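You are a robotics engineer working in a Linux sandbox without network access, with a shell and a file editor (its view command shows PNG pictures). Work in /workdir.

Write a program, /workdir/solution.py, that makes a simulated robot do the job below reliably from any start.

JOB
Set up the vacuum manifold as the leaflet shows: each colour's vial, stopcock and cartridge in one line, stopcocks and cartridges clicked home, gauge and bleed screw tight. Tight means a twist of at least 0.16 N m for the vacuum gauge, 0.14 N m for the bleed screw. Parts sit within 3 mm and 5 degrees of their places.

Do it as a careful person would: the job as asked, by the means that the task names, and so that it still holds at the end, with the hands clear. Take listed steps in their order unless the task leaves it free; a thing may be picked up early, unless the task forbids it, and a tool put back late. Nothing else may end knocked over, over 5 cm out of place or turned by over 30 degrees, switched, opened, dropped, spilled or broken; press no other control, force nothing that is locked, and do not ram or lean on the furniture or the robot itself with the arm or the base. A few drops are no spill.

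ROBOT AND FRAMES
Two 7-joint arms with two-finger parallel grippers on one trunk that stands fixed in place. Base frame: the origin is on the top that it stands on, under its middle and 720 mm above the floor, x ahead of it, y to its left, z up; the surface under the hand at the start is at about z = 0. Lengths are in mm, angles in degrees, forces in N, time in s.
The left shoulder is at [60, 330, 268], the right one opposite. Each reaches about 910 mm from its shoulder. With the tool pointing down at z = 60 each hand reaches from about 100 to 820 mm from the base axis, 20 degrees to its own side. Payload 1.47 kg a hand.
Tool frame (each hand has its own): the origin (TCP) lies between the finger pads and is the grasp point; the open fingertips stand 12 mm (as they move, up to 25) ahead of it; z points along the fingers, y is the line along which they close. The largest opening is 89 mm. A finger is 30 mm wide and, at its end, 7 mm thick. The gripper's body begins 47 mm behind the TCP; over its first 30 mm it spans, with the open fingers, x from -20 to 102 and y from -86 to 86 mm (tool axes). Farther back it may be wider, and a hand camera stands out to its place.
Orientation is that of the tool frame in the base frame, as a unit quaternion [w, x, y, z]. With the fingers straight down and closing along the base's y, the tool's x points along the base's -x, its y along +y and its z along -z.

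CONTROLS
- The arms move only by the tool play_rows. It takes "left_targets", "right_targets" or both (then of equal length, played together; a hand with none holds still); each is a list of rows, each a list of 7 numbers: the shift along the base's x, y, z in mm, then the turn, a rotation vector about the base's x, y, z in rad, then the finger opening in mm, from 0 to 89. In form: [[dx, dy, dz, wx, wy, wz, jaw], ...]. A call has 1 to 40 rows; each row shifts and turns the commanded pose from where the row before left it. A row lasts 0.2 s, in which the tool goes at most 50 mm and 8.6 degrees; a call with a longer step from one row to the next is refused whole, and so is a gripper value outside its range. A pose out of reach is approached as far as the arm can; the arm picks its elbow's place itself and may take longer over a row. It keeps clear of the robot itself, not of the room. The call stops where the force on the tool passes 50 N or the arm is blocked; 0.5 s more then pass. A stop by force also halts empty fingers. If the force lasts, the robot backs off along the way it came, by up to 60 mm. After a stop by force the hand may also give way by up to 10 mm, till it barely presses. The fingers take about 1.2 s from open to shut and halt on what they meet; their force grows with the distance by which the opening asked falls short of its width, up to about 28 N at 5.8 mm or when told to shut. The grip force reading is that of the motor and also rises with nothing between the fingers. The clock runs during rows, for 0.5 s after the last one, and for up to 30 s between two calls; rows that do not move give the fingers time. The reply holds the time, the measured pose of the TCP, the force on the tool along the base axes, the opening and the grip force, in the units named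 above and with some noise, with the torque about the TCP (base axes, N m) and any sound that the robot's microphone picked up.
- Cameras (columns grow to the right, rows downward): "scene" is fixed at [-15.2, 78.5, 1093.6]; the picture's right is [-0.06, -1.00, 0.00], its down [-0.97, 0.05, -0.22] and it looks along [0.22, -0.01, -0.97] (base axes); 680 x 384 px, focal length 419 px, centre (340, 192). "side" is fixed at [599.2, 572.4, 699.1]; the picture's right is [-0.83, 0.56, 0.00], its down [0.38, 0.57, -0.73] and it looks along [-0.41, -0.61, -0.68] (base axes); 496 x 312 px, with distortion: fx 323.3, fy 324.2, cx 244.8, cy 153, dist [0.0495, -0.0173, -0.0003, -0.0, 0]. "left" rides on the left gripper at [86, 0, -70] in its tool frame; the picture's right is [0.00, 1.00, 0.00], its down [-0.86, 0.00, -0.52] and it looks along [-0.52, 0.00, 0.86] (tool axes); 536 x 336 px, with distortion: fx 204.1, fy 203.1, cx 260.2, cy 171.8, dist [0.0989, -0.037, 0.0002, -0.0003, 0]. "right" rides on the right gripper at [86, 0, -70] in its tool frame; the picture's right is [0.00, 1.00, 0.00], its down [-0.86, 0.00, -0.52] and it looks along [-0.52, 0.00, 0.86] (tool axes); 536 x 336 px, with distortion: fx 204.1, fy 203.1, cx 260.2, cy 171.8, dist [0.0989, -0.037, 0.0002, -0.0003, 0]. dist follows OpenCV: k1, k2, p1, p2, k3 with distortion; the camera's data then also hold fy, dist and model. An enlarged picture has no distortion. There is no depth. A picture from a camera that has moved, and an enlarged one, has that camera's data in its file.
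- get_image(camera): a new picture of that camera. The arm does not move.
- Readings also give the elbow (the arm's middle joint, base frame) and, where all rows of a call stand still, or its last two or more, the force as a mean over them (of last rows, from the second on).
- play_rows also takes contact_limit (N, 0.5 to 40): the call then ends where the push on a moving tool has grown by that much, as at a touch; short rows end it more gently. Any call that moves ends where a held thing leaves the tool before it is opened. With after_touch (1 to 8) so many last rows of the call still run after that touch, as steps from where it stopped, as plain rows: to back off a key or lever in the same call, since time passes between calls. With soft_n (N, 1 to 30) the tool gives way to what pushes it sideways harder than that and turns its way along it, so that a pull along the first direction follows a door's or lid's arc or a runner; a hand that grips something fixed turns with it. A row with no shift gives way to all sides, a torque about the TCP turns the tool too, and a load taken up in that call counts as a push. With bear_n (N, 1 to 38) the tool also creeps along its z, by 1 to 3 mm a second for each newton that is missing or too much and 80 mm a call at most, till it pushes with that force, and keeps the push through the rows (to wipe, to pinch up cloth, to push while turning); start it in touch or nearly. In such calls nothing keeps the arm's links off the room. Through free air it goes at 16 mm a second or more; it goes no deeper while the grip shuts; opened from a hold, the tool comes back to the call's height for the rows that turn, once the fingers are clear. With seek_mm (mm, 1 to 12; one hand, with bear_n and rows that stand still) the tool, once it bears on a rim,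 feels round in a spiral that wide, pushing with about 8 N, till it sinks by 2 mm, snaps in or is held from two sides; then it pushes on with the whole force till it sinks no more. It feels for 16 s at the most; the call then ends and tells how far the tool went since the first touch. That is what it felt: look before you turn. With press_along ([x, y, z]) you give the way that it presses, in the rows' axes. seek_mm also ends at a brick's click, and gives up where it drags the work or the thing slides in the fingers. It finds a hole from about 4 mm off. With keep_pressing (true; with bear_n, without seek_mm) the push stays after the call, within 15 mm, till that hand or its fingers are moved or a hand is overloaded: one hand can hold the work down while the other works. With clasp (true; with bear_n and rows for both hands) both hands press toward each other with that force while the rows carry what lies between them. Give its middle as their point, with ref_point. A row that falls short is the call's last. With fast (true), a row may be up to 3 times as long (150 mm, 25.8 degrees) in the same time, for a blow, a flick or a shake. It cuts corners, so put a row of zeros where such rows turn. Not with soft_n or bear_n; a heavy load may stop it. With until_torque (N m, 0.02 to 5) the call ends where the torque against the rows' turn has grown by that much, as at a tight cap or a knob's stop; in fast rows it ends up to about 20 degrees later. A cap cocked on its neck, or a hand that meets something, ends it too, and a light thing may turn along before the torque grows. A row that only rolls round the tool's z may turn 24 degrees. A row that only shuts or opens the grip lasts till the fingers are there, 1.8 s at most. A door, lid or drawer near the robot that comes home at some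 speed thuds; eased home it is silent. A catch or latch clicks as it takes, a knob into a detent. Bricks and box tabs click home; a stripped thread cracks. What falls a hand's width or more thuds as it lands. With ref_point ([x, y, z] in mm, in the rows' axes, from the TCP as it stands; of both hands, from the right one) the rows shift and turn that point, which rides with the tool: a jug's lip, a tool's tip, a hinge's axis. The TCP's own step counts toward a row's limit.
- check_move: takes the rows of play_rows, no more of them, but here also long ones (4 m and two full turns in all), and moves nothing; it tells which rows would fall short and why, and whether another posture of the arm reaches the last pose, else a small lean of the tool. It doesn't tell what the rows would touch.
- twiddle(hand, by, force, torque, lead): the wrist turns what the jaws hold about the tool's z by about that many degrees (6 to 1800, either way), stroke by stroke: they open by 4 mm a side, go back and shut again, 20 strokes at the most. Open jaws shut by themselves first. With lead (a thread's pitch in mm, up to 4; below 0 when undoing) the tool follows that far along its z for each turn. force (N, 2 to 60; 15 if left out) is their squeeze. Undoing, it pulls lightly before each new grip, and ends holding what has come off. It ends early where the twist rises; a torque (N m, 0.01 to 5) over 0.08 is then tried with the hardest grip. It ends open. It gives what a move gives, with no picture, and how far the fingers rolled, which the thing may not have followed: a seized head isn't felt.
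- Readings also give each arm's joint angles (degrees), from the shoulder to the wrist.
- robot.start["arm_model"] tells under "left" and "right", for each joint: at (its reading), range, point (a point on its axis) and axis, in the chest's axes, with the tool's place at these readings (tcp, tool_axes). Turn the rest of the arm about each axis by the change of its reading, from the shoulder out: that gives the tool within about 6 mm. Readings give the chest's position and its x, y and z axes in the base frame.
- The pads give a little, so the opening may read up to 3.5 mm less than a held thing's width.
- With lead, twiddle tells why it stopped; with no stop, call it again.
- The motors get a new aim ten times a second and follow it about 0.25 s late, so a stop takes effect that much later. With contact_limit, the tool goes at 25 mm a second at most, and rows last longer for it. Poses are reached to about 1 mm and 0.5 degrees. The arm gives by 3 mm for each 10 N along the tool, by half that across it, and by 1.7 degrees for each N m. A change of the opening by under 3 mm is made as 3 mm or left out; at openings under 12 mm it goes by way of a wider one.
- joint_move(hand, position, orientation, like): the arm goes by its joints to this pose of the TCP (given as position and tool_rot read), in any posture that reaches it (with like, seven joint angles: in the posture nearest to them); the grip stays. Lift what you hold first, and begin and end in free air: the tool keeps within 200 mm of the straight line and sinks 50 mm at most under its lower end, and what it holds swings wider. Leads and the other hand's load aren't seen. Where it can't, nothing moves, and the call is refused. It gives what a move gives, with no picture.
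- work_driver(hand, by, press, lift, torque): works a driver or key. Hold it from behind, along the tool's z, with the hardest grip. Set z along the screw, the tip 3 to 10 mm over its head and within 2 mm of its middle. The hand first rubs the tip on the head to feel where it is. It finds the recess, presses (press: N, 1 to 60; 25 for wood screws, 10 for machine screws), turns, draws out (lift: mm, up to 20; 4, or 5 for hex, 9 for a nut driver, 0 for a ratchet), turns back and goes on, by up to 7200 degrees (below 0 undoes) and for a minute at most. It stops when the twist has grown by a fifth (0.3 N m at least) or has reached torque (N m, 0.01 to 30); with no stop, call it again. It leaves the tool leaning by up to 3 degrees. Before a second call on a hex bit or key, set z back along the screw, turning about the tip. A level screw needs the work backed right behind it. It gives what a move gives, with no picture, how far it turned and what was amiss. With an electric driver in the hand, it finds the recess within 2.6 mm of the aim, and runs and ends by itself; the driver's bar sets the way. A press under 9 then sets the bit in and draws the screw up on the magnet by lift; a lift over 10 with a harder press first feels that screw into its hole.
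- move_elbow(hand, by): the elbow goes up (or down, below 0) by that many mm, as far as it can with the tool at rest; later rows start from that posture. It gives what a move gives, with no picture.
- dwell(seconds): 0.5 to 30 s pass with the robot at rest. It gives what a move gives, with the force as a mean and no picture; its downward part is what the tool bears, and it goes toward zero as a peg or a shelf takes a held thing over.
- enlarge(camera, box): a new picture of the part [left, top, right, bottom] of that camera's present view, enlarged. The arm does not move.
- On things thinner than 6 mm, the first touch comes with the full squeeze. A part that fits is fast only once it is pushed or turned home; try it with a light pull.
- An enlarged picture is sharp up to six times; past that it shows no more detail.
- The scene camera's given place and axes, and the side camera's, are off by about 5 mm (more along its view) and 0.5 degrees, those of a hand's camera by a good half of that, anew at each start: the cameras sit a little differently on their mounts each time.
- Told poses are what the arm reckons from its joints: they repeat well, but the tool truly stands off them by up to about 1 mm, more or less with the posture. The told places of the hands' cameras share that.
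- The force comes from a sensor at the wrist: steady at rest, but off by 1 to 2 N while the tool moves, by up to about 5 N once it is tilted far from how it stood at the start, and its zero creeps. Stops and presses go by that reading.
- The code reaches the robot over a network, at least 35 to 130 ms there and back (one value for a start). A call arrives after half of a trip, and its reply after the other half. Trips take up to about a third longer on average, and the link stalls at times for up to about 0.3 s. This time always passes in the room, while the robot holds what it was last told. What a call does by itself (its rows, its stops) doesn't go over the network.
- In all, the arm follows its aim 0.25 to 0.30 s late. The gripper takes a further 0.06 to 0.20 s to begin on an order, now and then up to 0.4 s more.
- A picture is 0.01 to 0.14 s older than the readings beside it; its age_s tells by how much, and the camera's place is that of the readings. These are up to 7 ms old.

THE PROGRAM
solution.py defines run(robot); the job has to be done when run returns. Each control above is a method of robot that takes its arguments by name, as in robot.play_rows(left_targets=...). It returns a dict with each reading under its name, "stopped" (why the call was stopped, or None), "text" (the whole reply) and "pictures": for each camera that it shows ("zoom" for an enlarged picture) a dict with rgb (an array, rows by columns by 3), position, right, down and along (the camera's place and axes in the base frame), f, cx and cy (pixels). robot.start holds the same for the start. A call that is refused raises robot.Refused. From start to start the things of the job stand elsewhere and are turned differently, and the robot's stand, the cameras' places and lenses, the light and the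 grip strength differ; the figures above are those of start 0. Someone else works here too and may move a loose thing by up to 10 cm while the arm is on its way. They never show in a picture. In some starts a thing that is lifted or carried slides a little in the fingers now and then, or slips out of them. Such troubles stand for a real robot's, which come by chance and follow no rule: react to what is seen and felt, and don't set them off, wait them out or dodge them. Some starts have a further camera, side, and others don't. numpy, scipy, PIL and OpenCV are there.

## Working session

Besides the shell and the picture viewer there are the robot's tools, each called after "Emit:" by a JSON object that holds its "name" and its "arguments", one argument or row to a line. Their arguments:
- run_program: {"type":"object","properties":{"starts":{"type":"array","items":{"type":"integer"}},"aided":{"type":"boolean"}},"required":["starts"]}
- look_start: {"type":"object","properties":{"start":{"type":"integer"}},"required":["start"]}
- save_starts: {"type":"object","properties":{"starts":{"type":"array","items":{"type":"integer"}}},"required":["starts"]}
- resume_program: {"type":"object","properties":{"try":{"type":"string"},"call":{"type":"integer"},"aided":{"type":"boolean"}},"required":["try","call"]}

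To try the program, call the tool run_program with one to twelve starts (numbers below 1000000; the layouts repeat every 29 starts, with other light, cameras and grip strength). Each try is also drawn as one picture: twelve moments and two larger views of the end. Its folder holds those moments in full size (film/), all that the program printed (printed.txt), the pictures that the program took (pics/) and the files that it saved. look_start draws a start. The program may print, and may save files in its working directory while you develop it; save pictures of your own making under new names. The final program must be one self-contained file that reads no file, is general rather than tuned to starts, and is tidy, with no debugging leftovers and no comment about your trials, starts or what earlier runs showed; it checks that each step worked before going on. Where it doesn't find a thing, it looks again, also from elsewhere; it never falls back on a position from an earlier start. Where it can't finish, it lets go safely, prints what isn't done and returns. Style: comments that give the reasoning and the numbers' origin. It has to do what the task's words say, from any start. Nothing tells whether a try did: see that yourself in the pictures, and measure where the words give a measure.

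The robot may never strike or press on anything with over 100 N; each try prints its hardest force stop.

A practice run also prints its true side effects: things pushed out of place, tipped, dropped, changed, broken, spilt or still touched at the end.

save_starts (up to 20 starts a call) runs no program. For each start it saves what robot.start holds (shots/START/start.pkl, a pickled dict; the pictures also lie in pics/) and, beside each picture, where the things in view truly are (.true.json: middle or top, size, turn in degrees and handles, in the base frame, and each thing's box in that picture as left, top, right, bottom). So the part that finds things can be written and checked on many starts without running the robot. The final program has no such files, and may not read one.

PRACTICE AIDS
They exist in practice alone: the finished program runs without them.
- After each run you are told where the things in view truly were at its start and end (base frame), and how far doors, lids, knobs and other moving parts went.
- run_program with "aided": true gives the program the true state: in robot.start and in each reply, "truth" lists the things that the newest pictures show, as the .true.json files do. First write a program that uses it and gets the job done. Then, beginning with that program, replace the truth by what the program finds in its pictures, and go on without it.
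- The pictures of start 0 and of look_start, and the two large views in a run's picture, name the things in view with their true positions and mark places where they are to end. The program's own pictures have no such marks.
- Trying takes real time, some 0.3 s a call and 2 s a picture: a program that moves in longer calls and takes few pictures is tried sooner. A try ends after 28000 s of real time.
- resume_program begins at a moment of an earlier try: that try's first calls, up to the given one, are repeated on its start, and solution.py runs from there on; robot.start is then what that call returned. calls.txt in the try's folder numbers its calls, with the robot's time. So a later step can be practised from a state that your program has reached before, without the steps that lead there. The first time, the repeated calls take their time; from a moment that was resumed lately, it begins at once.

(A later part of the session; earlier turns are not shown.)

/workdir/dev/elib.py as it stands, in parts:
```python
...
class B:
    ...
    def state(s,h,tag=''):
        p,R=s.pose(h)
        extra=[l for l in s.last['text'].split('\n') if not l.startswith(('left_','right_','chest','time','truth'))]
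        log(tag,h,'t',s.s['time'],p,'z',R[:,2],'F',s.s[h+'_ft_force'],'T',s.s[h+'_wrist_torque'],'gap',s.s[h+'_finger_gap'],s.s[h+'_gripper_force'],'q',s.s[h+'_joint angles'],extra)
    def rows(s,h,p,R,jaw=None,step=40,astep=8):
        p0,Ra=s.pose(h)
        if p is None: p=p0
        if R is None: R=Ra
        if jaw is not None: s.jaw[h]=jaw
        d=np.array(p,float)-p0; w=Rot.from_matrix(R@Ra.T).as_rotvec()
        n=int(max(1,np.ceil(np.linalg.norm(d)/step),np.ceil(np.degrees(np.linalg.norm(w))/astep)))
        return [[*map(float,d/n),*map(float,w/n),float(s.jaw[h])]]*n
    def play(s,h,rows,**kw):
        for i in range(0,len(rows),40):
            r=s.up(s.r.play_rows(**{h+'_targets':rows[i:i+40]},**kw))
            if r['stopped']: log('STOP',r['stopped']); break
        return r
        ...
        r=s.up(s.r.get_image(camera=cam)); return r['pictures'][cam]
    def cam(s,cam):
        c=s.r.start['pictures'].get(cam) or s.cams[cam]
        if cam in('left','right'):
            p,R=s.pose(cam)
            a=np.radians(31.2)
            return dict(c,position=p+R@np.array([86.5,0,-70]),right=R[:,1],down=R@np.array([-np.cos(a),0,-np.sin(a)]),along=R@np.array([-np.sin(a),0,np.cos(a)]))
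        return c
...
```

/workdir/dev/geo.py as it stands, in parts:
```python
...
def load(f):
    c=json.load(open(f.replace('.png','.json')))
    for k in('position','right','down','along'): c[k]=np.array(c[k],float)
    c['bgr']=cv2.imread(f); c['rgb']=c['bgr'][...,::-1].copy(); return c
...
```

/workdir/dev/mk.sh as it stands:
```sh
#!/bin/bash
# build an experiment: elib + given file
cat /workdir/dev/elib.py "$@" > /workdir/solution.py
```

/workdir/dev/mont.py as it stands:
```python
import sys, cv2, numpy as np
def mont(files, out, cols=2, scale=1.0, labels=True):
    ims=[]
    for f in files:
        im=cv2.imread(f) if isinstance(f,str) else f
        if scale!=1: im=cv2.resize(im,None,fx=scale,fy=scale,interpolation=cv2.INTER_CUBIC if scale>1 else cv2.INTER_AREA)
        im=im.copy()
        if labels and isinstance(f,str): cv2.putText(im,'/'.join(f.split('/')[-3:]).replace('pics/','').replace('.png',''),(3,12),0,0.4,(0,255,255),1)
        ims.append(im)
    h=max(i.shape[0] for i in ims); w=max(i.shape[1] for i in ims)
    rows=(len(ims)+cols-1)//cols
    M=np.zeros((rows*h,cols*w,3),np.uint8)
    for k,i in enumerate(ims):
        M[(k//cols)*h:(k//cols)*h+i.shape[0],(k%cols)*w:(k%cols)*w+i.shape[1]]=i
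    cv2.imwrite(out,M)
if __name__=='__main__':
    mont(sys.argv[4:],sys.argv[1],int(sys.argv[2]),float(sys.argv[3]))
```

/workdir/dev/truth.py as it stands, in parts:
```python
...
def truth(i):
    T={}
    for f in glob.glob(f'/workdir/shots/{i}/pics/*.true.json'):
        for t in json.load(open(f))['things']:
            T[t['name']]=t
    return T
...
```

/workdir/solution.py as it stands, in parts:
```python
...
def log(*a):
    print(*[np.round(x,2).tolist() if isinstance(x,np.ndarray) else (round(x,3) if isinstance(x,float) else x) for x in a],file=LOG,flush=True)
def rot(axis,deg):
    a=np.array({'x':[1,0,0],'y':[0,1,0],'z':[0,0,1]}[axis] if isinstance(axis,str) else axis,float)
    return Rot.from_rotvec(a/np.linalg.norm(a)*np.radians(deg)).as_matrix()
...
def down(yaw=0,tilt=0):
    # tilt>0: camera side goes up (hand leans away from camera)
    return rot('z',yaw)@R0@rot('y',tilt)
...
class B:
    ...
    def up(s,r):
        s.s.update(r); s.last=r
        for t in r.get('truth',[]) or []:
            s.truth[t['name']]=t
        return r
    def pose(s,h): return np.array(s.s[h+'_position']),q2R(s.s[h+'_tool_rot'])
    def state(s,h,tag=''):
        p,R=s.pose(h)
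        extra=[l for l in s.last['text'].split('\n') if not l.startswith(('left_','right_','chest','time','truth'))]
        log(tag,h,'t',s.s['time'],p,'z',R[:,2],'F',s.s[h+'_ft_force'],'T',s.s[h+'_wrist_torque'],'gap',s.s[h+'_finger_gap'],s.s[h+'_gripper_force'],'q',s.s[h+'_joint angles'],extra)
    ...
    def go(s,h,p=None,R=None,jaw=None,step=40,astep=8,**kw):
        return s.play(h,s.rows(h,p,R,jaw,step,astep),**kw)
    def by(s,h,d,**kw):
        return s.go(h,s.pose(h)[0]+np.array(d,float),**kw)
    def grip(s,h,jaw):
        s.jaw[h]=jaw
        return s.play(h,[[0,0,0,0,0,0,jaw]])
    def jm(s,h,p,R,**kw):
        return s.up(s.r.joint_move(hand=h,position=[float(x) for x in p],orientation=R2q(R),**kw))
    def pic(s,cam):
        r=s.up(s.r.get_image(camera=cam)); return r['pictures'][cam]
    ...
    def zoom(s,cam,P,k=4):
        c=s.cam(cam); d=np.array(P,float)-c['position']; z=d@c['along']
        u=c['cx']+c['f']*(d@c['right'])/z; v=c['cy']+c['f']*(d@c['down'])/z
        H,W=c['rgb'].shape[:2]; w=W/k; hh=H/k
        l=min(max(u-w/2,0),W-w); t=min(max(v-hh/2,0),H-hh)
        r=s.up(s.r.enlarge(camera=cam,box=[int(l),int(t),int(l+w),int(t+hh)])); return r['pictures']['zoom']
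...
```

View /workdir/view/a.png

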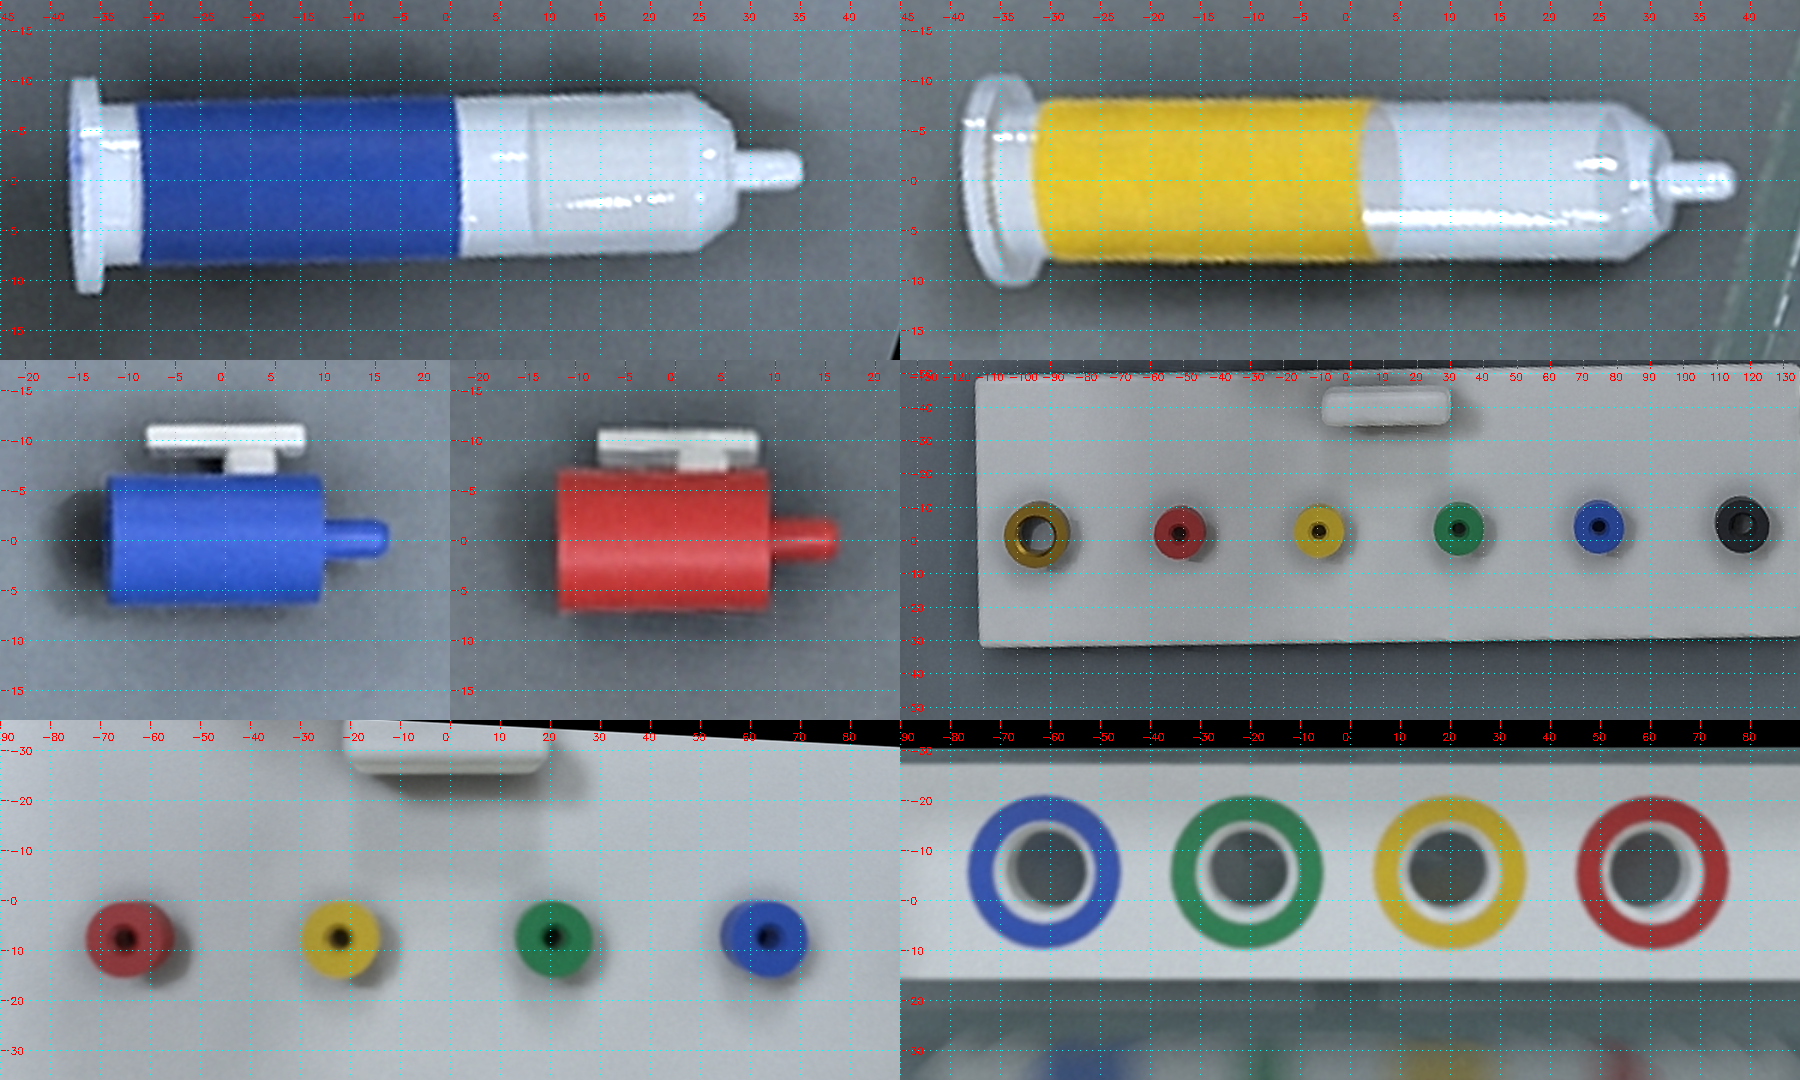

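```bash
cd /workdir
cat > dev/ekin.py <<'EOF'
UP=np.array([52.5,0,293.]); FORE=np.array([-77.5,0,342.5]); HANDV=np.array([-76,0,246.8]); FLIP=np.diag([-1.,-1,1])
LIM=np.radians([[-175,175],[-116,118],[-175,175],[-3,181],[-175,175],[-95,178],[-175,175]])
SH={'left':np.array([60,330,268.]),'right':np.array([60,-330,268.])}
SG={'left':np.array([-1,1,-1,1,-1,1,-1]),'right':np.ones(7)}
def Rz(a):
    a=np.asarray(a,float);c,s,o=np.cos(a),np.sin(a),np.zeros_like(a)
    return np.stack([c,-s,o,s,c,o,o,o,o+1],-1).reshape(a.shape+(3,3))
def Ry(a):
    a=np.asarray(a,float);c,s,o=np.cos(a),np.sin(a),np.zeros_like(a)
    return np.stack([c,o,s,o,o+1,o,-s,o,c],-1).reshape(a.shape+(3,3))
def fk(h,q):
    R3=Rz(q[...,0])@Ry(q[...,1])@Rz(q[...,2]); E=SH[h]+R3@UP; R4=R3@Ry(q[...,3]); W=E+R4@FORE
    R6=R4@Rz(q[...,4])@Ry(q[...,5]); return W+R6@HANDV,R6@Rz(q[...,6])@FLIP,E,W
def ik(h,p,R):
    q7=np.radians(np.arange(-170,171,2.)); R6=R@FLIP@Rz(-q7); e=np.array(p,float)-R6@HANDV-SH[h]; n=R6[:,:,1]
    D=np.linalg.norm(e,axis=1); Lu,Lv=np.linalg.norm(UP),np.linalg.norm(FORE)
    with np.errstate(invalid='ignore'):
        q4=np.arccos((D*D-Lu*Lu-Lv*Lv)/(2*Lu*Lv))+np.arctan2(UP[0],UP[2])-np.arctan2(FORE[0],FORE[2])
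        w=Ry(-q4)@UP+FORE; ep=e-(e*n).sum(1)[:,None]*n; L=np.linalg.norm(ep,axis=1); ep/=L[:,None]; a=w[:,2]/L; b=np.sqrt(1-a*a)
    out=[]
    for s in(1,-1):
        f=a[:,None]*ep+s*b[:,None]*np.cross(n,ep); x=(e-w[:,2:]*f)/w[:,:1]
        R4=np.stack([x,np.cross(f,x),f],-1); R3=R4@Ry(-q4); M=R4.transpose(0,2,1)@R6
        q5=np.arctan2(-M[:,0,1],M[:,1,1]); q6=np.arctan2(-M[:,2,0],M[:,2,2])
        for t in(1,-1):
            q2=t*np.arccos(np.clip(R3[:,2,2],-1,1)); q1=np.arctan2(t*R3[:,1,2],t*R3[:,0,2]); q3=np.arctan2(t*R3[:,2,1],-t*R3[:,2,0])
            out.append(np.stack([q1,q2,q3,q4,q5,q6,q7],1))
    q=np.concatenate(out); m=np.radians(4)
    return q[((q>LIM[:,0]+m)&(q<LIM[:,1]-m)).all(1)]
def best(h,p,R):
    q=ik(h,p,R)
    if not len(q): return None
    c=(q[:,2]**2+0.5*q[:,4]**2+0.05*q[:,6]**2+0.1*q[:,0]**2)
    return q[np.argmin(c)]
def jgo(b,h,p,R):
    q=best(h,p,R); t=b.s['time']; q0=np.array(b.s[h+'_joint angles'])
    r=b.jm(h,p,R,like=[float(x) for x in np.degrees(q)*SG[h]])
    log('jgo',h,'dt',b.s['time']-t,'maxdq',float(np.abs(np.degrees(q)*SG[h]-q0).max()),'err',np.array(b.s[h+'_joint angles'])-np.degrees(q)*SG[h],b.pose(h)[0]-p,r['stopped'])
EOF
cat > dev/e3.py <<'EOF'
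def vial(b,name,ring,off):
    t=b.truth[name+' collection vial']; x,y,_=t['centre']; h='left'
    jgo(b,h,[x,y,200],down(t['yaw']+180))
    b.go(h,[x,y,87],jaw=36); b.grip(h,0); b.state(h,'vial grip')
    b.go(h,[x,y,210]); 
    if name=='red': b.zoom(h,b.pose(h)[0]+[0,0,-40],2)
    b.go(h,[ring[0]+off,ring[1],210],down(90)); b.go(h,[ring[0]+off,ring[1],130])
    b.go(h,[ring[0]+off,ring[1],80],step=5,contact_limit=5); b.state(h,'vial in %.1f'%off)
    b.by(h,[0,0,1],jaw=0); b.grip(h,28); b.by(h,[0,0,120])
def run(robot):
    b=B(robot)
    b.go('right',[344,-330,350])
    for n,y,off in (('red',123,0),('yellow',81,1.5),('green',39,-1.5),('blue',-3,0)):
        vial(b,n,[274,y],off)
    h='left'
    t=b.truth['manifold lid']; c=np.array(t['centre']); yaw=t['yaw']
    hp=c+rot('z',yaw)@np.array([0,31,0])
    jgo(b,h,[hp[0]+60,hp[1],210],down(yaw))
    b.pic(h)
    b.go(h,[hp[0],hp[1],210],jaw=30)
    b.go(h,[hp[0],hp[1],46]); b.state(h,'at lid'); b.grip(h,0); b.state(h,'lid grip')
    b.go(h,[hp[0]+60,hp[1],100]); b.up(robot.dwell(seconds=0.5)); b.state(h,'lid lifted'); b.zoom('side',[190,60,60],4)
    b.go(h,[hp[0]+60,hp[1],200]); b.go(h,[311,60,200],down(yaw+88));b.go(h,[311,60,200],down(270)); b.state(h,'lid over'); b.zoom('side',[280,60,130],4);  b.pic(h)
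    b.go(h,[311,60,150]); b.go(h,[311,60,120],step=2,contact_limit=6); b.state(h,'lid down')
    b.grip(h,28); b.by(h,[0,0,100]); b.pic(h); b.zoom('side',[280,60,100],4)
    log(b.truth['manifold lid'])
    log([ (n,t['centre'],t['tilt']) for n,t in b.truth.items() if 'vial' in n])
EOF
dev/mk.sh dev/ekin.py dev/e3.py; python3 -c "
import os; os.chdir('/tmp'); exec(open('/workdir/solution.py').read())
for h,p,R in (('left',[347,313,200],down(104)),('left',[160,57,210],down(93)),('right',[274,60,150],down(0,30))):
    q=best(h,p,R); print(np.degrees(q).round(1),fk(h,q)[0],np.abs(fk(h,q)[1]-R).max())
print(fk('left',np.radians([43.2, 3.9, 18.3, 108.8, -1.4, 67.8, 142.4])*SG['left'])[0])
"
```

```text
[ -4.5 -35.6   1.  153.2   0.7  62.4  72. ] [347. 313. 200.] 2.6896780423641e-16
[-64.4 -35.6  -4.9 151.4  -3.2  64.1  20. ] [160.  57. 210.] 1.8735013540549517e-16
[  46.7   14.9    3.6  112.2   22.6   74.3 -140. ] [274.  60. 150.] 7.015760796523556e-16
[ 299.07127449 -100.16411499  250.26470377]
```

Emit:
{"name": "run_program", "arguments": {
  "starts": [0],
  "aided": true
}}

```text
start 0: the program ran to its end; ended at 87 s after 61 calls; force stops 0; side effects: none; picture: runs/007_start0/film.png
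truly, at the start (base frame, mm): manifold lid middle [131.0, 59.0, 19.0], turned 93.0 degrees; red collection vial middle [347.0, 313.0, 42.0], turned -76.0 degrees; yellow collection vial middle [258.0, 290.0, 42.0], turned -76.0 degrees; green collection vial middle [392.0, 324.0, 42.0], turned -76.0 degrees; blue collection vial middle [303.0, 301.0, 42.0], turned -76.0 degrees; vacuum gauge middle [345.0, -359.0, 19.0], turned -73.0 degrees; bleed screw middle [39.0, -175.0, 15.0], turned -120.0 degrees; red stopcock middle [437.0, 77.0, 6.0], turned -179.0 degrees; yellow stopcock middle [366.0, -88.0, 5.0], turned -163.0 degrees; green stopcock middle [391.0, -331.0, 6.0], turned 29.0 degrees; blue stopcock middle [45.0, -93.0, 6.0], turned 142.0 degrees; red cartridge middle [392.0, 191.0, 9.0], turned 47.0 degrees; yellow cartridge middle [383.0, 8.0, 9.0], turned -164.0 degrees; green cartridge middle [415.0, -79.0, 9.0], turned -135.0 degrees; blue cartridge middle [106.0, -154.0, 9.0], turned 15.0 degrees; leaflet middle [559.0, 60.0, 133.0], turned -90.0 degrees
truly, at the end (base frame, mm): manifold lid middle [278.0, 59.0, 105.0], turned -91.0 degrees; red collection vial middle [273.0, 123.0, 45.0], turned -91.0 degrees; yellow collection vial middle [274.0, 81.0, 45.0], turned -91.0 degrees; green collection vial middle [272.0, 39.0, 45.0], turned -90.0 degrees; blue collection vial middle [272.0, -2.0, 45.0], turned -91.0 degrees; vacuum gauge middle [345.0, -359.0, 19.0], turned -73.0 degrees; bleed screw middle [39.0, -175.0, 15.0], turned -120.0 degrees; red stopcock middle [437.0, 77.0, 6.0], turned -179.0 degrees; yellow stopcock middle [366.0, -88.0, 5.0], turned -163.0 degrees; green stopcock middle [391.0, -331.0, 6.0], turned 29.0 degrees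; blue stopcock middle [45.0, -93.0, 6.0], turned 142.0 degrees; red cartridge middle [392.0, 191.0, 9.0], turned 47.0 degrees; yellow cartridge middle [383.0, 8.0, 9.0], turned -164.0 degrees; green cartridge middle [415.0, -79.0, 9.0], turned -135.0 degrees; blue cartridge middle [106.0, -154.0, 9.0], turned 15.0 degrees; manifold tank middle [279.0, 60.0, 46.0], turned -91.0 degrees
```

```bash
cd /workdir; d=$(ls -d runs/* | tail -1); cut -c1-260 $d/log.txt; python3 dev/mont.py view/a.png 4 0.9 $(ls $d/pics/*.png | grep -v 000_)
```

```text
jgo left dt 2.1 maxdq 66.6 err [0.97, 0.12, -0.96, -0.01, -0.52, 0.09, 0.3] [-0.4, 0.3, -0.8] None
vial grip left t 6.8 [346.9, 312.5, 87.6] z [-0.0, -0.0, -1.0] F [0.0, -0.1, 0.5] T [0.02, -0.01, 0.0] gap 15.2 27.6 q [6.0, -21.3, -2.9, 164.0, -1.6, 37.4, -71.5] ["left joints allow a turn about the tool's z of: [150.0, -290.0]"]
STOP stopped in row 4 (left hand): the force on the tool changed by as much as was asked; the commanded pose now lies on the row's line, as far along as the tool got
vial in 0.0 left t 12.8 [274.4, 123.4, 122.1] z [0.0, 0.0, -1.0] F [-0.1, -0.2, -0.2] T [0.03, -0.01, -0.01] gap 15.2 27.9 q [23.6, -26.6, 21.7, 159.6, 13.1, 46.0, -55.8] ["left joints allow a turn about the tool's z of: [180.0, -270.0]", "stopped in row 4 (le
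jgo left dt 1.2 maxdq 22.103 err [-0.06, 0.1, -0.13, -0.02, 0.01, 0.02, -0.1] [-0.1, 0.2, -0.1] None
vial grip left t 20.1 [256.6, 289.8, 87.2] z [-0.0, 0.0, -1.0] F [0.2, -0.1, 0.2] T [0.04, 0.01, 0.0] gap 15.2 27.9 q [12.3, -47.9, -1.2, 179.4, -1.2, 48.6, -63.7] ["left joints allow a turn about the tool's z of: [160.0, -140.0]"]
STOP stopped in row 3 (left hand): the force on the tool changed by as much as was asked; the commanded pose now lies on the row's line, as far along as the tool got
vial in 1.5 left t 27.0 [275.0, 81.4, 122.3] z [0.01, 0.0, -1.0] F [-0.2, -0.1, -0.1] T [0.01, 0.01, 0.01] gap 15.2 28.1 q [26.2, -19.5, 23.7, 154.1, 10.8, 44.2, -48.7] ["left joints allow a turn about the tool's z of: [140.0, -260.0]", "stopped in row 3 (left
jgo left dt 1.5 maxdq 24.1 err [0.68, -0.01, -0.69, -0.01, -0.38, -0.07, 0.3] [0.1, 0.8, -0.1] None
vial grip left t 35.2 [390.1, 323.3, 87.1] z [-0.0, 0.0, -1.0] F [0.1, -0.3, -0.2] T [0.05, 0.0, 0.01] gap 15.2 28.1 q [4.6, -12.0, -3.6, 156.1, -1.4, 36.0, -73.7] ["left joints allow a turn about the tool's z of: [110.0, -260.0]"]
STOP stopped in row 11 (left hand): the force on the tool changed by as much as was asked; the commanded pose now lies on the row's line, as far along as the tool got
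vial in -1.5 left t 43.5 [273.1, 38.3, 89.9] z [0.0, -0.0, -1.0] F [0.7, -0.7, 0.5] T [0.05, -0.03, 0.0] gap 15.2 28.1 q [24.4, -7.7, 30.1, 150.0, 6.1, 36.7, -40.8] ["left joints allow a turn about the tool's z of: [130.0, -250.0]", "stopped in row 11 (left ha
jgo left dt 1.7 maxdq 26.776 err [1.35, -0.07, -1.32, 0.06, -1.02, -0.19, 1.0] [0.4, 0.7, -0.1] None
vial grip left t 52.2 [300.1, 300.5, 87.8] z [0.0, 0.0, -1.0] F [0.0, -0.1, 0.3] T [0.03, 0.0, 0.0] gap 15.2 27.9 q [10.0, -33.6, -3.8, 172.4, -3.3, 41.2, -66.5] ["left joints allow a turn about the tool's z of: [150.0, -280.0]"]
STOP stopped in row 10 (left hand): the force on the tool changed by as much as was asked; the commanded pose now lies on the row's line, as far along as the tool got
vial in 0.0 left t 60.4 [274.1, -3.7, 90.7] z [-0.0, 0.0, -1.0] F [-0.3, -0.5, 1.2] T [0.01, 0.06, 0.0] gap 15.2 28.6 q [26.2, -0.5, 31.1, 142.8, 0.5, 37.8, -33.3] ["left joints allow a turn about the tool's z of: [140.0, -200.0]", "stopped in row 10 (left han
jgo left dt 1.6 maxdq 37.427 err [-1.03, -0.06, 0.95, -0.05, 0.66, 0.07, -0.7] [-0.24, -0.18, 0.3] None
at lid left t 69.0 [100.0, 57.1, 45.8] z [-0.0, 0.01, -1.0] F [-0.4, -0.2, 0.2] T [0.02, -0.06, 0.01] gap 30.4 0.1 q [66.1, -14.8, 18.1, 167.6, 10.4, 27.2, -12.7] ["left joints allow a turn about the tool's z of: [50.0, -210.0]"]
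lid grip left t 70.7 [99.8, 57.0, 45.5] z [-0.0, 0.0, -1.0] F [0.0, -0.9, 1.1] T [0.42, -0.05, 0.02] gap 10.0 27.3 q [66.1, -14.8, 18.1, 167.7, 10.4, 26.9, -12.7] ["left joints allow a turn about the tool's z of: [50.0, -210.0]"]
lid lifted left t 73.0 [160.0, 58.1, 99.8] z [-0.0, 0.0, -1.0] F [-1.4, -0.3, -3.0] T [0.07, 0.14, -0.17] gap 10.0 27.9 q [60.2, -23.3, 10.6, 162.7, 6.4, 40.6, -22.1] []
lid over left t 80.2 [310.9, 59.3, 200.2] z [-0.0, -0.01, -1.0] F [0.2, -0.2, -2.5] T [0.02, -0.08, -0.02] gap 10.0 27.9 q [22.3, -19.2, 23.2, 139.5, 9.1, 58.4, 129.1] ["left joints allow a turn about the tool's z of: [320.0, -80.0]"]
STOP stopped in row 9 (left hand): the force on the tool changed by as much as was asked; the commanded pose now lies on the row's line, as far along as the tool got
lid down left t 84.0 [311.7, 59.8, 136.7] z [-0.0, -0.0, -1.0] F [0.2, -2.7, -1.4] T [0.07, -0.06, 0.0] gap 10.0 28.1 q [21.5, -12.8, 25.3, 145.5, 7.9, 46.2, 130.5] ["left joints allow a turn about the tool's z of: [310.0, -80.0]", "stopped in row 9 (left hand
{'name': 'manifold lid', 'centre': [278.0, 59.0, 105.0], 'size': [250.0, 82.0, 38.0], 'yaw': -91.0, 'tilt': 0, 'foot_top_z': [86.0, 124.0]}
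[('red collection vial', [273.0, 123.0, 45.0], 0), ('yellow collection vial', [274.0, 81.0, 45.0], 0), ('green collection vial', [272.0, 39.0, 45.0], 0), ('blue collection vial', [272.0, -2.0, 45.0], 0), ('vial holder', [322.0, 307.0, 13.0], 0)]
```

View /workdir/view/a.png

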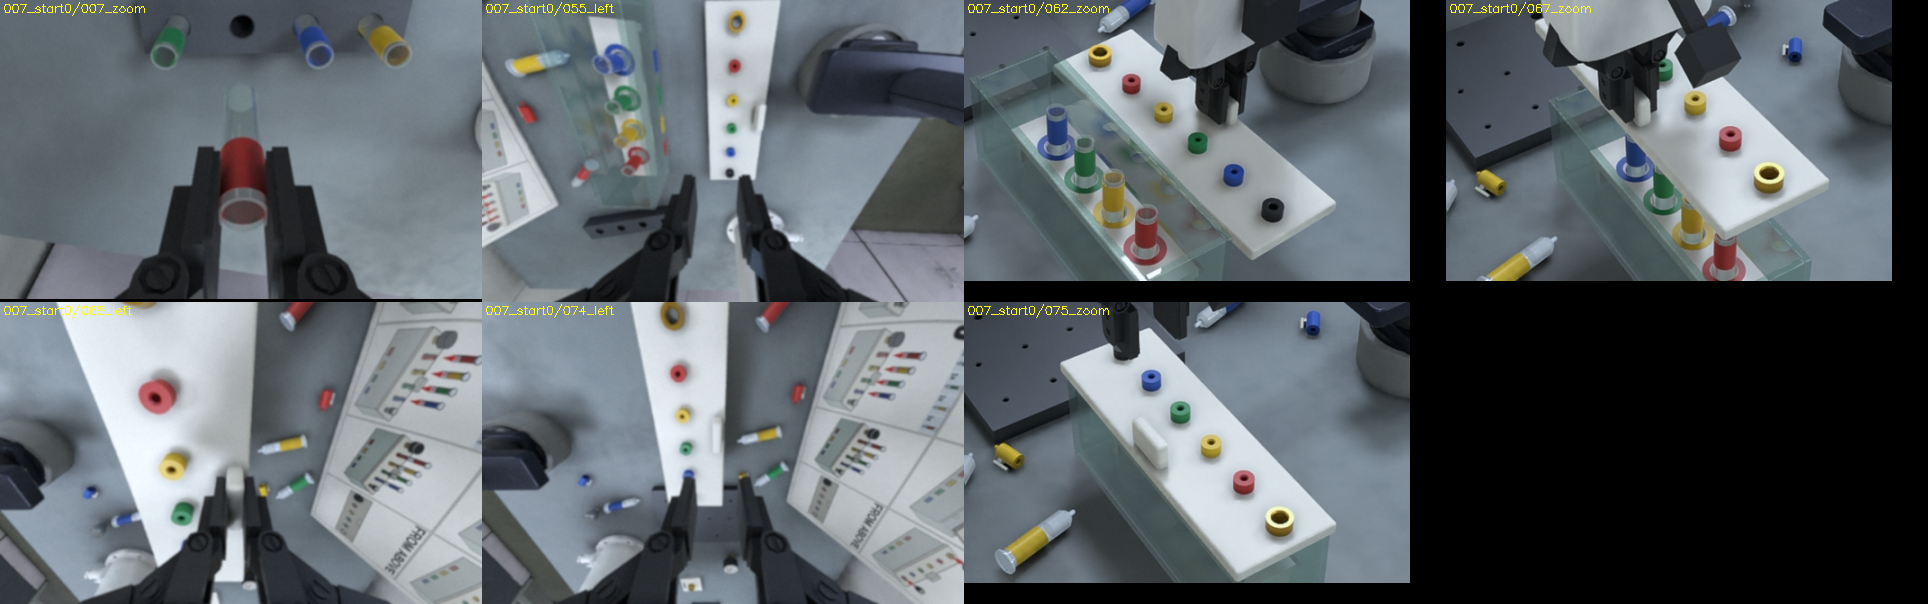

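```bash
cd /workdir
tail -6 runs/007_start0/calls.txt
python3 - <<'EOF'
s=open('/workdir/dev/elib.py').read()
s=s.replace("c=s.r.start['pictures'].get(cam) or s.cams[cam]","c=s.r.start['pictures'].get(cam) or pickle.load(open('/workdir/shots/0/start.pkl','rb'))['pictures'][cam] if 0 else s.cams(cam)")
s=s.replace("    def cam(s,cam):","    def cams(s,cam):\n        s._c=getattr(s,'_c',dict(s.r.start['pictures']))\n        if cam not in s._c: s._c[cam]=s.pic(cam)\n        return s._c[cam]\n    def cam(s,cam):")
s=s.replace("c=s.r.start['pictures'].get(cam) or pickle.load(open('/workdir/shots/0/start.pkl','rb'))['pictures'][cam] if 0 else s.cams(cam)","c=s.cams(cam)")
s=s.replace("if not l.startswith(('left_','right_','chest','time','truth'))]","if not l.startswith(('left_','right_','chest','time','truth','left joints','right joints'))]")
s=s.replace("'q',s.s[h+'_joint angles'],extra)","extra)")
s=s.replace("if r['stopped']: log('STOP',r['stopped']); break","if r['stopped']: break")
open('/workdir/dev/elib.py','w').write(s)
EOF
cat > dev/e4.py <<'EOF'
def port(b,k):
    return np.array([278.5,59.3,0])+rot('z',-91)@np.array([k,-6,0])
def screw(b,name,P,top,k,jaw,tq):
    h='right'; x,y=P
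    jgo(b,h,[x,y,200],down(-90 if name[0]=='v' else -180))
    b.go(h,[x,y,top+25-13],jaw=jaw); b.grip(h,0); b.state(h,'grip')
    b.by(h,[0,0,150]); b.zoom(h,b.pose(h)[0]+[0,0,-25],3);b.zoom('side',b.pose(h)[0]+[0,0,-25],6)
    p=port(b,k)
    jgo(b,h,p+[0,0,220],down(-90)); b.go(h,p+[0,0,top+12+118]); b.zoom('side',p+[0,0,120],6)
    b.go(h,p+[0,0,top+100],step=2,contact_limit=4); b.state(h,'touch')
    b.zoom('side',p+[0,0,120],6)
    for i in range(4):
        b.up(robot_.twiddle(hand=h,by=720,force=15,torque=tq,lead=1.0)); b.state(h,'twiddle')
        b.pic('side'); log({n:(t['centre'],t['yaw'],t['tilt']) for n,t in b.truth.items() if n in(name,'manifold lid','manifold tank')})
        if 'twist' in b.last['text']: break
    b.jaw[h]=b.s[h+'_finger_gap']; b.by(h,[0,0,60])
def run(robot):
    global robot_; robot_=robot
    b=B(robot)
    jgo(b,'left',[300,400,300],down(180))
    screw(b,'vacuum gauge',[345,-359],37,-105,60,0.2)
    h='right'
    b.zoom('side',[280,60,120],4)
EOF
dev/mk.sh dev/ekin.py dev/e4.py
```

```text
56 81.5 s play_rows
57 84.0 s play_rows
58 85.2 s play_rows
59 86.5 s play_rows
60 86.6 s get_image
61 86.7 s enlarge
```

Emit:
{"name": "resume_program", "arguments": {
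  "try": "runs/007_start0",
  "call": 59,
  "aided": true
}}

```text
start 0: the program ran to its end; ended at 212 s after 24 calls; force stops 0; side effects: none; picture: runs/008_start0/film.png
truly, at the start (base frame, mm): manifold lid middle [131.0, 59.0, 19.0], turned 93.0 degrees; red collection vial middle [347.0, 313.0, 42.0], turned -76.0 degrees; yellow collection vial middle [258.0, 290.0, 42.0], turned -76.0 degrees; green collection vial middle [392.0, 324.0, 42.0], turned -76.0 degrees; blue collection vial middle [303.0, 301.0, 42.0], turned -76.0 degrees; vacuum gauge middle [345.0, -359.0, 19.0], turned -73.0 degrees; bleed screw middle [39.0, -175.0, 15.0], turned -120.0 degrees; red stopcock middle [437.0, 77.0, 6.0], turned -179.0 degrees; yellow stopcock middle [366.0, -88.0, 5.0], turned -163.0 degrees; green stopcock middle [391.0, -331.0, 6.0], turned 29.0 degrees; blue stopcock middle [45.0, -93.0, 6.0], turned 142.0 degrees; red cartridge middle [392.0, 191.0, 9.0], turned 47.0 degrees; yellow cartridge middle [383.0, 8.0, 9.0], turned -164.0 degrees; green cartridge middle [415.0, -79.0, 9.0], turned -135.0 degrees; blue cartridge middle [106.0, -154.0, 9.0], turned 15.0 degrees; leaflet middle [559.0, 60.0, 133.0], turned -90.0 degrees
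truly, at the end (base frame, mm): manifold lid middle [279.0, 60.0, 105.0], turned -91.0 degrees; red collection vial middle [273.0, 123.0, 45.0], turned -91.0 degrees; yellow collection vial middle [274.0, 81.0, 45.0], turned -91.0 degrees; green collection vial middle [272.0, 39.0, 45.0], turned -90.0 degrees; blue collection vial middle [272.0, -2.0, 45.0], turned -91.0 degrees; vacuum gauge middle [274.0, 166.0, 122.0], turned -71.0 degrees; bleed screw middle [39.0, -175.0, 15.0], turned -120.0 degrees; red stopcock middle [437.0, 77.0, 6.0], turned -179.0 degrees; yellow stopcock middle [366.0, -88.0, 5.0], turned -163.0 degrees; green stopcock middle [391.0, -331.0, 6.0], turned 29.0 degrees; blue stopcock middle [45.0, -93.0, 6.0], turned 142.0 degrees; red cartridge middle [392.0, 191.0, 9.0], turned 47.0 degrees; yellow cartridge middle [383.0, 8.0, 9.0], turned -164.0 degrees; green cartridge middle [415.0, -79.0, 9.0], turned -135.0 degrees; blue cartridge middle [106.0, -154.0, 9.0], turned 15.0 degrees; manifold tank middle [279.0, 60.0, 46.0], turned -91.0 degrees
```

```bash
cd /workdir; d=$(ls -d runs/* | tail -1); cut -c1-460 $d/log.txt; python3 dev/mont.py view/a.png 4 0.9 $(ls $d/pics/*zoom.png | grep -v 000_)
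```

```text
jgo left dt 3.6 maxdq 142.5 err [0.6, -0.05, -0.48, 0.1, -0.3, -0.12, 0.4] [0.2, 0.1, -0.2] None
jgo right dt 1.9 maxdq 56.95 err [0.25, 0.02, -0.23, -0.06, -0.17, -0.03, 0.4] [0.3, -0.1, 0.0] None
grip right t 95.4 [344.7, -358.6, 49.2] z [-0.0, -0.0, -1.0] F [0.5, -0.2, 0.0] T [0.04, 0.07, 0.0] gap 39.6 27.1 []
jgo right dt 3.6 maxdq 71.7 err [-2.38, 0.06, 2.52, 0.14, -0.73, -0.05, 0.5] [0.77, -0.59, -0.4] None
touch right t 103.9 [273.6, 165.2, 157.0] z [-0.0, 0.01, -1.0] F [0.0, 2.4, -2.3] T [0.23, 0.13, -0.01] gap 39.6 27.0 ["stopped in row 8 (right hand): the force on the tool changed by as much as was asked; the commanded pose now lies on the row's line, as far along as the tool got"]
twiddle right t 147.7 [274.5, 165.3, 156.6] z [-0.0, 0.01, -1.0] F [0.3, -0.2, -0.7] T [0.02, 0.04, 0.01] gap 58.8 0.1 ['fingers rolled: 720.0', 'strokes: 5']
{'manifold lid': ([279.0, 59.0, 105.0], -91.0, 0), 'vacuum gauge': ([274.0, 165.0, 123.0], -74.0, 0), 'manifold tank': ([279.0, 60.0, 46.0], -91.0, 0)}
twiddle right t 185.0 [274.9, 165.2, 156.1] z [0.01, 0.0, -1.0] F [0.2, -0.2, 0.0] T [0.03, 0.03, 0.01] gap 58.8 0.0 ['fingers rolled: 309.0', 'strokes: 4', 'stopped: the twist at the wrist rose to the torque asked for']
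{'manifold lid': ([279.0, 59.0, 105.0], -91.0, 0), 'vacuum gauge': ([274.0, 165.0, 122.0], -69.0, 0), 'manifold tank': ([279.0, 60.0, 46.0], -91.0, 0)}
twiddle right t 197.8 [274.7, 165.4, 156.0] z [0.01, 0.0, -1.0] F [0.6, -0.1, 0.0] T [0.0, 0.1, 0.02] gap 58.8 0.1 ['fingers rolled: 1.0', 'strokes: 2', 'stopped: the twist at the wrist rose to the torque asked for']
{'manifold lid': ([279.0, 59.0, 105.0], -91.0, 0), 'vacuum gauge': ([274.0, 165.0, 122.0], -71.0, 0), 'manifold tank': ([279.0, 60.0, 46.0], -91.0, 0)}
twiddle right t 210.8 [275.2, 165.4, 155.9] z [0.01, 0.0, -1.0] F [0.2, -0.2, -0.3] T [0.03, 0.04, 0.02] gap 59.6 0.0 ['fingers rolled: 1.0', 'strokes: 2', 'stopped: the twist at the wrist rose to the torque asked for']
{'manifold lid': ([279.0, 60.0, 105.0], -91.0, 0), 'vacuum gauge': ([274.0, 166.0, 122.0], -71.0, 0), 'manifold tank': ([279.0, 60.0, 46.0], -91.0, 0)}
```

View /workdir/view/a.png

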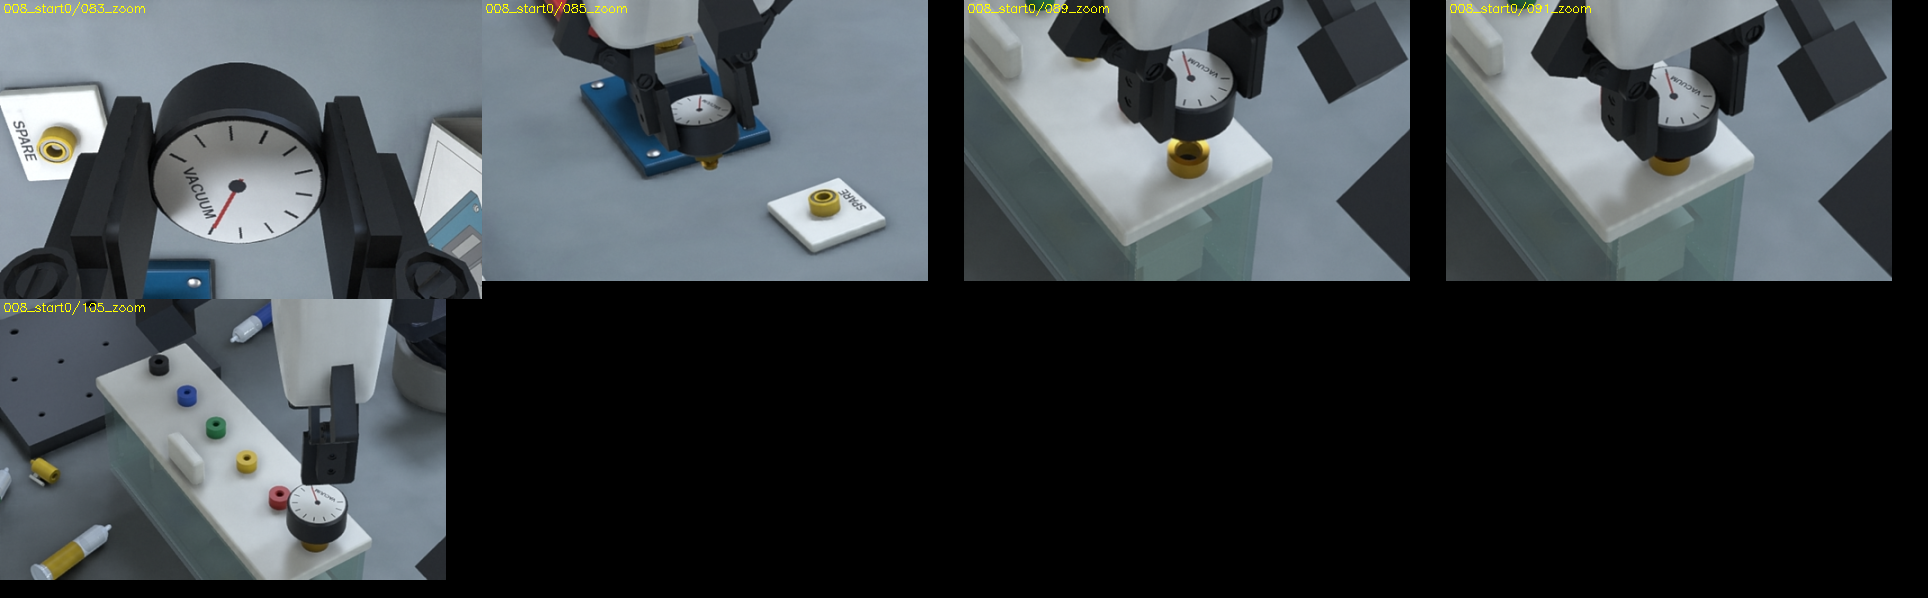

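```bash
cd /workdir
cat > dev/e5.py <<'EOF'
def port(k):
    return np.array([278.5,59.3,0])+rot('z',-91)@np.array([k,-6,0])
def T(p,R):
    M=np.eye(4);M[:3,:3]=R;M[:3,3]=p;return M
def pr(M): return M[:3,3].copy(),M[:3,:3].copy()
def u(d): return np.array([np.cos(np.radians(d)),np.sin(np.radians(d)),0])
inv=np.linalg.inv
def run(robot):
    b=B(robot); A,Bh='right','left'
    # stopcock: part frame origin at tip, z to the top, x to the lever
    z=-u(119); x=u(209); c=np.array([391,-331,6.5])-2.4*x; P=T(c-14*z,np.stack([x,np.cross(z,x),z],1))
    g=P[:3,3]+2*z+2.4*x; g[2]=26.5; R=down(119)
    jgo(b,A,g+[0,0,150],R); b.grip(A,34); b.zoom(A,c,5); b.go(A,g+[0,0,5]); b.go(A,g); b.grip(A,0); b.state(A,'grip')
    GA=inv(T(*b.pose(A)))@P
    b.by(A,[0,0,150]); b.zoom(A,b.pose(A)[0]+[0,0,-19],5)
    zB=np.array([0,-1,-1])/2**.5; zA=np.array([0,1,-1])/2**.5
    RA=np.stack([-zB,np.cross(zA,-zB),zA],1)
    log(GA)
    if (GA[:3,2]@[1,0,0])<0: RA=RA@rot('z',180)
    pA=np.array([330,-100,280.])
    jgo(b,A,pA,RA); W=T(*b.pose(A))@GA
    RB=np.stack([zA,np.cross(zB,zA),zB],1)
    pB=lambda s: (W@[2.4,0,s+25.5,1])[:3]
    jgo(b,Bh,pB(70),RB); b.grip(Bh,32); b.zoom(Bh,(W@[0,0,20,1])[:3],5); b.zoom(A,(W@[0,0,20,1])[:3],5)
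    b.go(Bh,pB(36),RB)
    for s in (30,26,22,20,18,16):
        r=robot.check_move(left_targets=b.rows(Bh,pB(s),RB)); log(s,r['text'][:300])
    b.go(Bh,pB(20),RB,step=3,contact_limit=4); b.state(Bh,'at'); log(pB(20)); b.zoom('side',(W@[0,0,20,1])[:3],6); b.zoom(Bh,(W@[0,0,20,1])[:3],5)
    b.grip(Bh,0); b.state(Bh,'B grip'); b.state(A); GB=inv(T(*b.pose(Bh)))@T(*b.pose(A))@GA
    b.grip(A,32); b.state(Bh,'A open'); b.by(A,-zA*40); b.zoom(Bh,(W@[0,0,20,1])[:3],5); b.zoom(A,(W@[0,0,20,1])[:3],5); log(GB)
    jgo(b,A,[330,-330,250],down(-90))
    R=down(90) if (down(90)@GB[:3,0])[0]<0 else down(270)
    tip=port(21); p=lambda z: tip+[0,0,z]-R@GB[:3,3]
    jgo(b,Bh,p(190),R); b.go(Bh,p(135),R); b.zoom(Bh,tip+[0,0,125],3);  b.go(Bh,p(116),R); b.zoom('side',tip+[0,0,120],6)
    b.go(Bh,p(95),R,step=1,contact_limit=3); b.state(Bh,'touch'); log((T(*b.pose(Bh))@GB)[:3,3])
    b.zoom('side',tip+[0,0,120],6)
    for f in (6,10,15,20):
        b.play(Bh,[[0,0,0,0,0,0,0]]*6,bear_n=f); b.state(Bh,'bear %d'%f);  log((T(*b.pose(Bh))@GB)[:3,3])
        if 'click' in b.last['text']: break
    b.zoom('side',tip+[0,0,120],6); log(b.truth['green stopcock'])
    b.by(Bh,[0,0,3],step=1); b.state(Bh,'pull')
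    b.by(Bh,[0,0,-3],step=1)
    b.go(Bh,None,rot('z',20)@R); b.state(Bh,'turn');b.pic('side'); log(b.truth['green stopcock'])
    b.grip(Bh,30); b.by(Bh,[0,0,40]);b.zoom('side',tip+[0,0,120],6);  log(b.truth['green stopcock'],b.truth['manifold lid'])
EOF
dev/mk.sh dev/ekin.py dev/e5.py
```

```text
(no output)
```

Emit:
{"name": "resume_program", "arguments": {
  "try": "runs/007_start0",
  "call": 59,
  "aided": true
}}

```text
start 0: the program ran to its end; ended at 136 s after 51 calls; force stops 0; side effects: none; picture: runs/009_start0/film.png
truly, at the start (base frame, mm): manifold lid middle [131.0, 59.0, 19.0], turned 93.0 degrees; red collection vial middle [347.0, 313.0, 42.0], turned -76.0 degrees; yellow collection vial middle [258.0, 290.0, 42.0], turned -76.0 degrees; green collection vial middle [392.0, 324.0, 42.0], turned -76.0 degrees; blue collection vial middle [303.0, 301.0, 42.0], turned -76.0 degrees; vacuum gauge middle [345.0, -359.0, 19.0], turned -73.0 degrees; bleed screw middle [39.0, -175.0, 15.0], turned -120.0 degrees; red stopcock middle [437.0, 77.0, 6.0], turned -179.0 degrees; yellow stopcock middle [366.0, -88.0, 5.0], turned -163.0 degrees; green stopcock middle [391.0, -331.0, 6.0], turned 29.0 degrees; blue stopcock middle [45.0, -93.0, 6.0], turned 142.0 degrees; red cartridge middle [392.0, 191.0, 9.0], turned 47.0 degrees; yellow cartridge middle [383.0, 8.0, 9.0], turned -164.0 degrees; green cartridge middle [415.0, -79.0, 9.0], turned -135.0 degrees; blue cartridge middle [106.0, -154.0, 9.0], turned 15.0 degrees; leaflet middle [559.0, 60.0, 133.0], turned -90.0 degrees
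truly, at the end (base frame, mm): manifold lid middle [279.0, 60.0, 105.0], turned -90.0 degrees; vacuum gauge middle [345.0, -359.0, 19.0], turned -73.0 degrees; bleed screw middle [39.0, -175.0, 15.0], turned -120.0 degrees; red stopcock middle [437.0, 77.0, 6.0], turned -179.0 degrees; yellow stopcock middle [366.0, -88.0, 5.0], turned -163.0 degrees; green stopcock middle [270.0, 38.0, 118.0], turned -70.0 degrees; blue stopcock middle [45.0, -93.0, 6.0], turned 142.0 degrees; red cartridge middle [392.0, 191.0, 9.0], turned 47.0 degrees; yellow cartridge middle [383.0, 8.0, 9.0], turned -164.0 degrees; green cartridge middle [415.0, -79.0, 9.0], turned -135.0 degrees; blue cartridge middle [106.0, -154.0, 9.0], turned 15.0 degrees; manifold tank middle [279.0, 60.0, 46.0], turned -91.0 degrees; fittings holder middle [270.0, -195.0, 8.0], turned -90.0 degrees; leaflet middle [559.0, 60.0, 133.0], turned -90.0 degrees; new seal middle [230.0, -500.0, 14.0], turned -90.0 degrees; seal rest middle [230.0, -500.0, 7.0], turned -86.0 degrees
```

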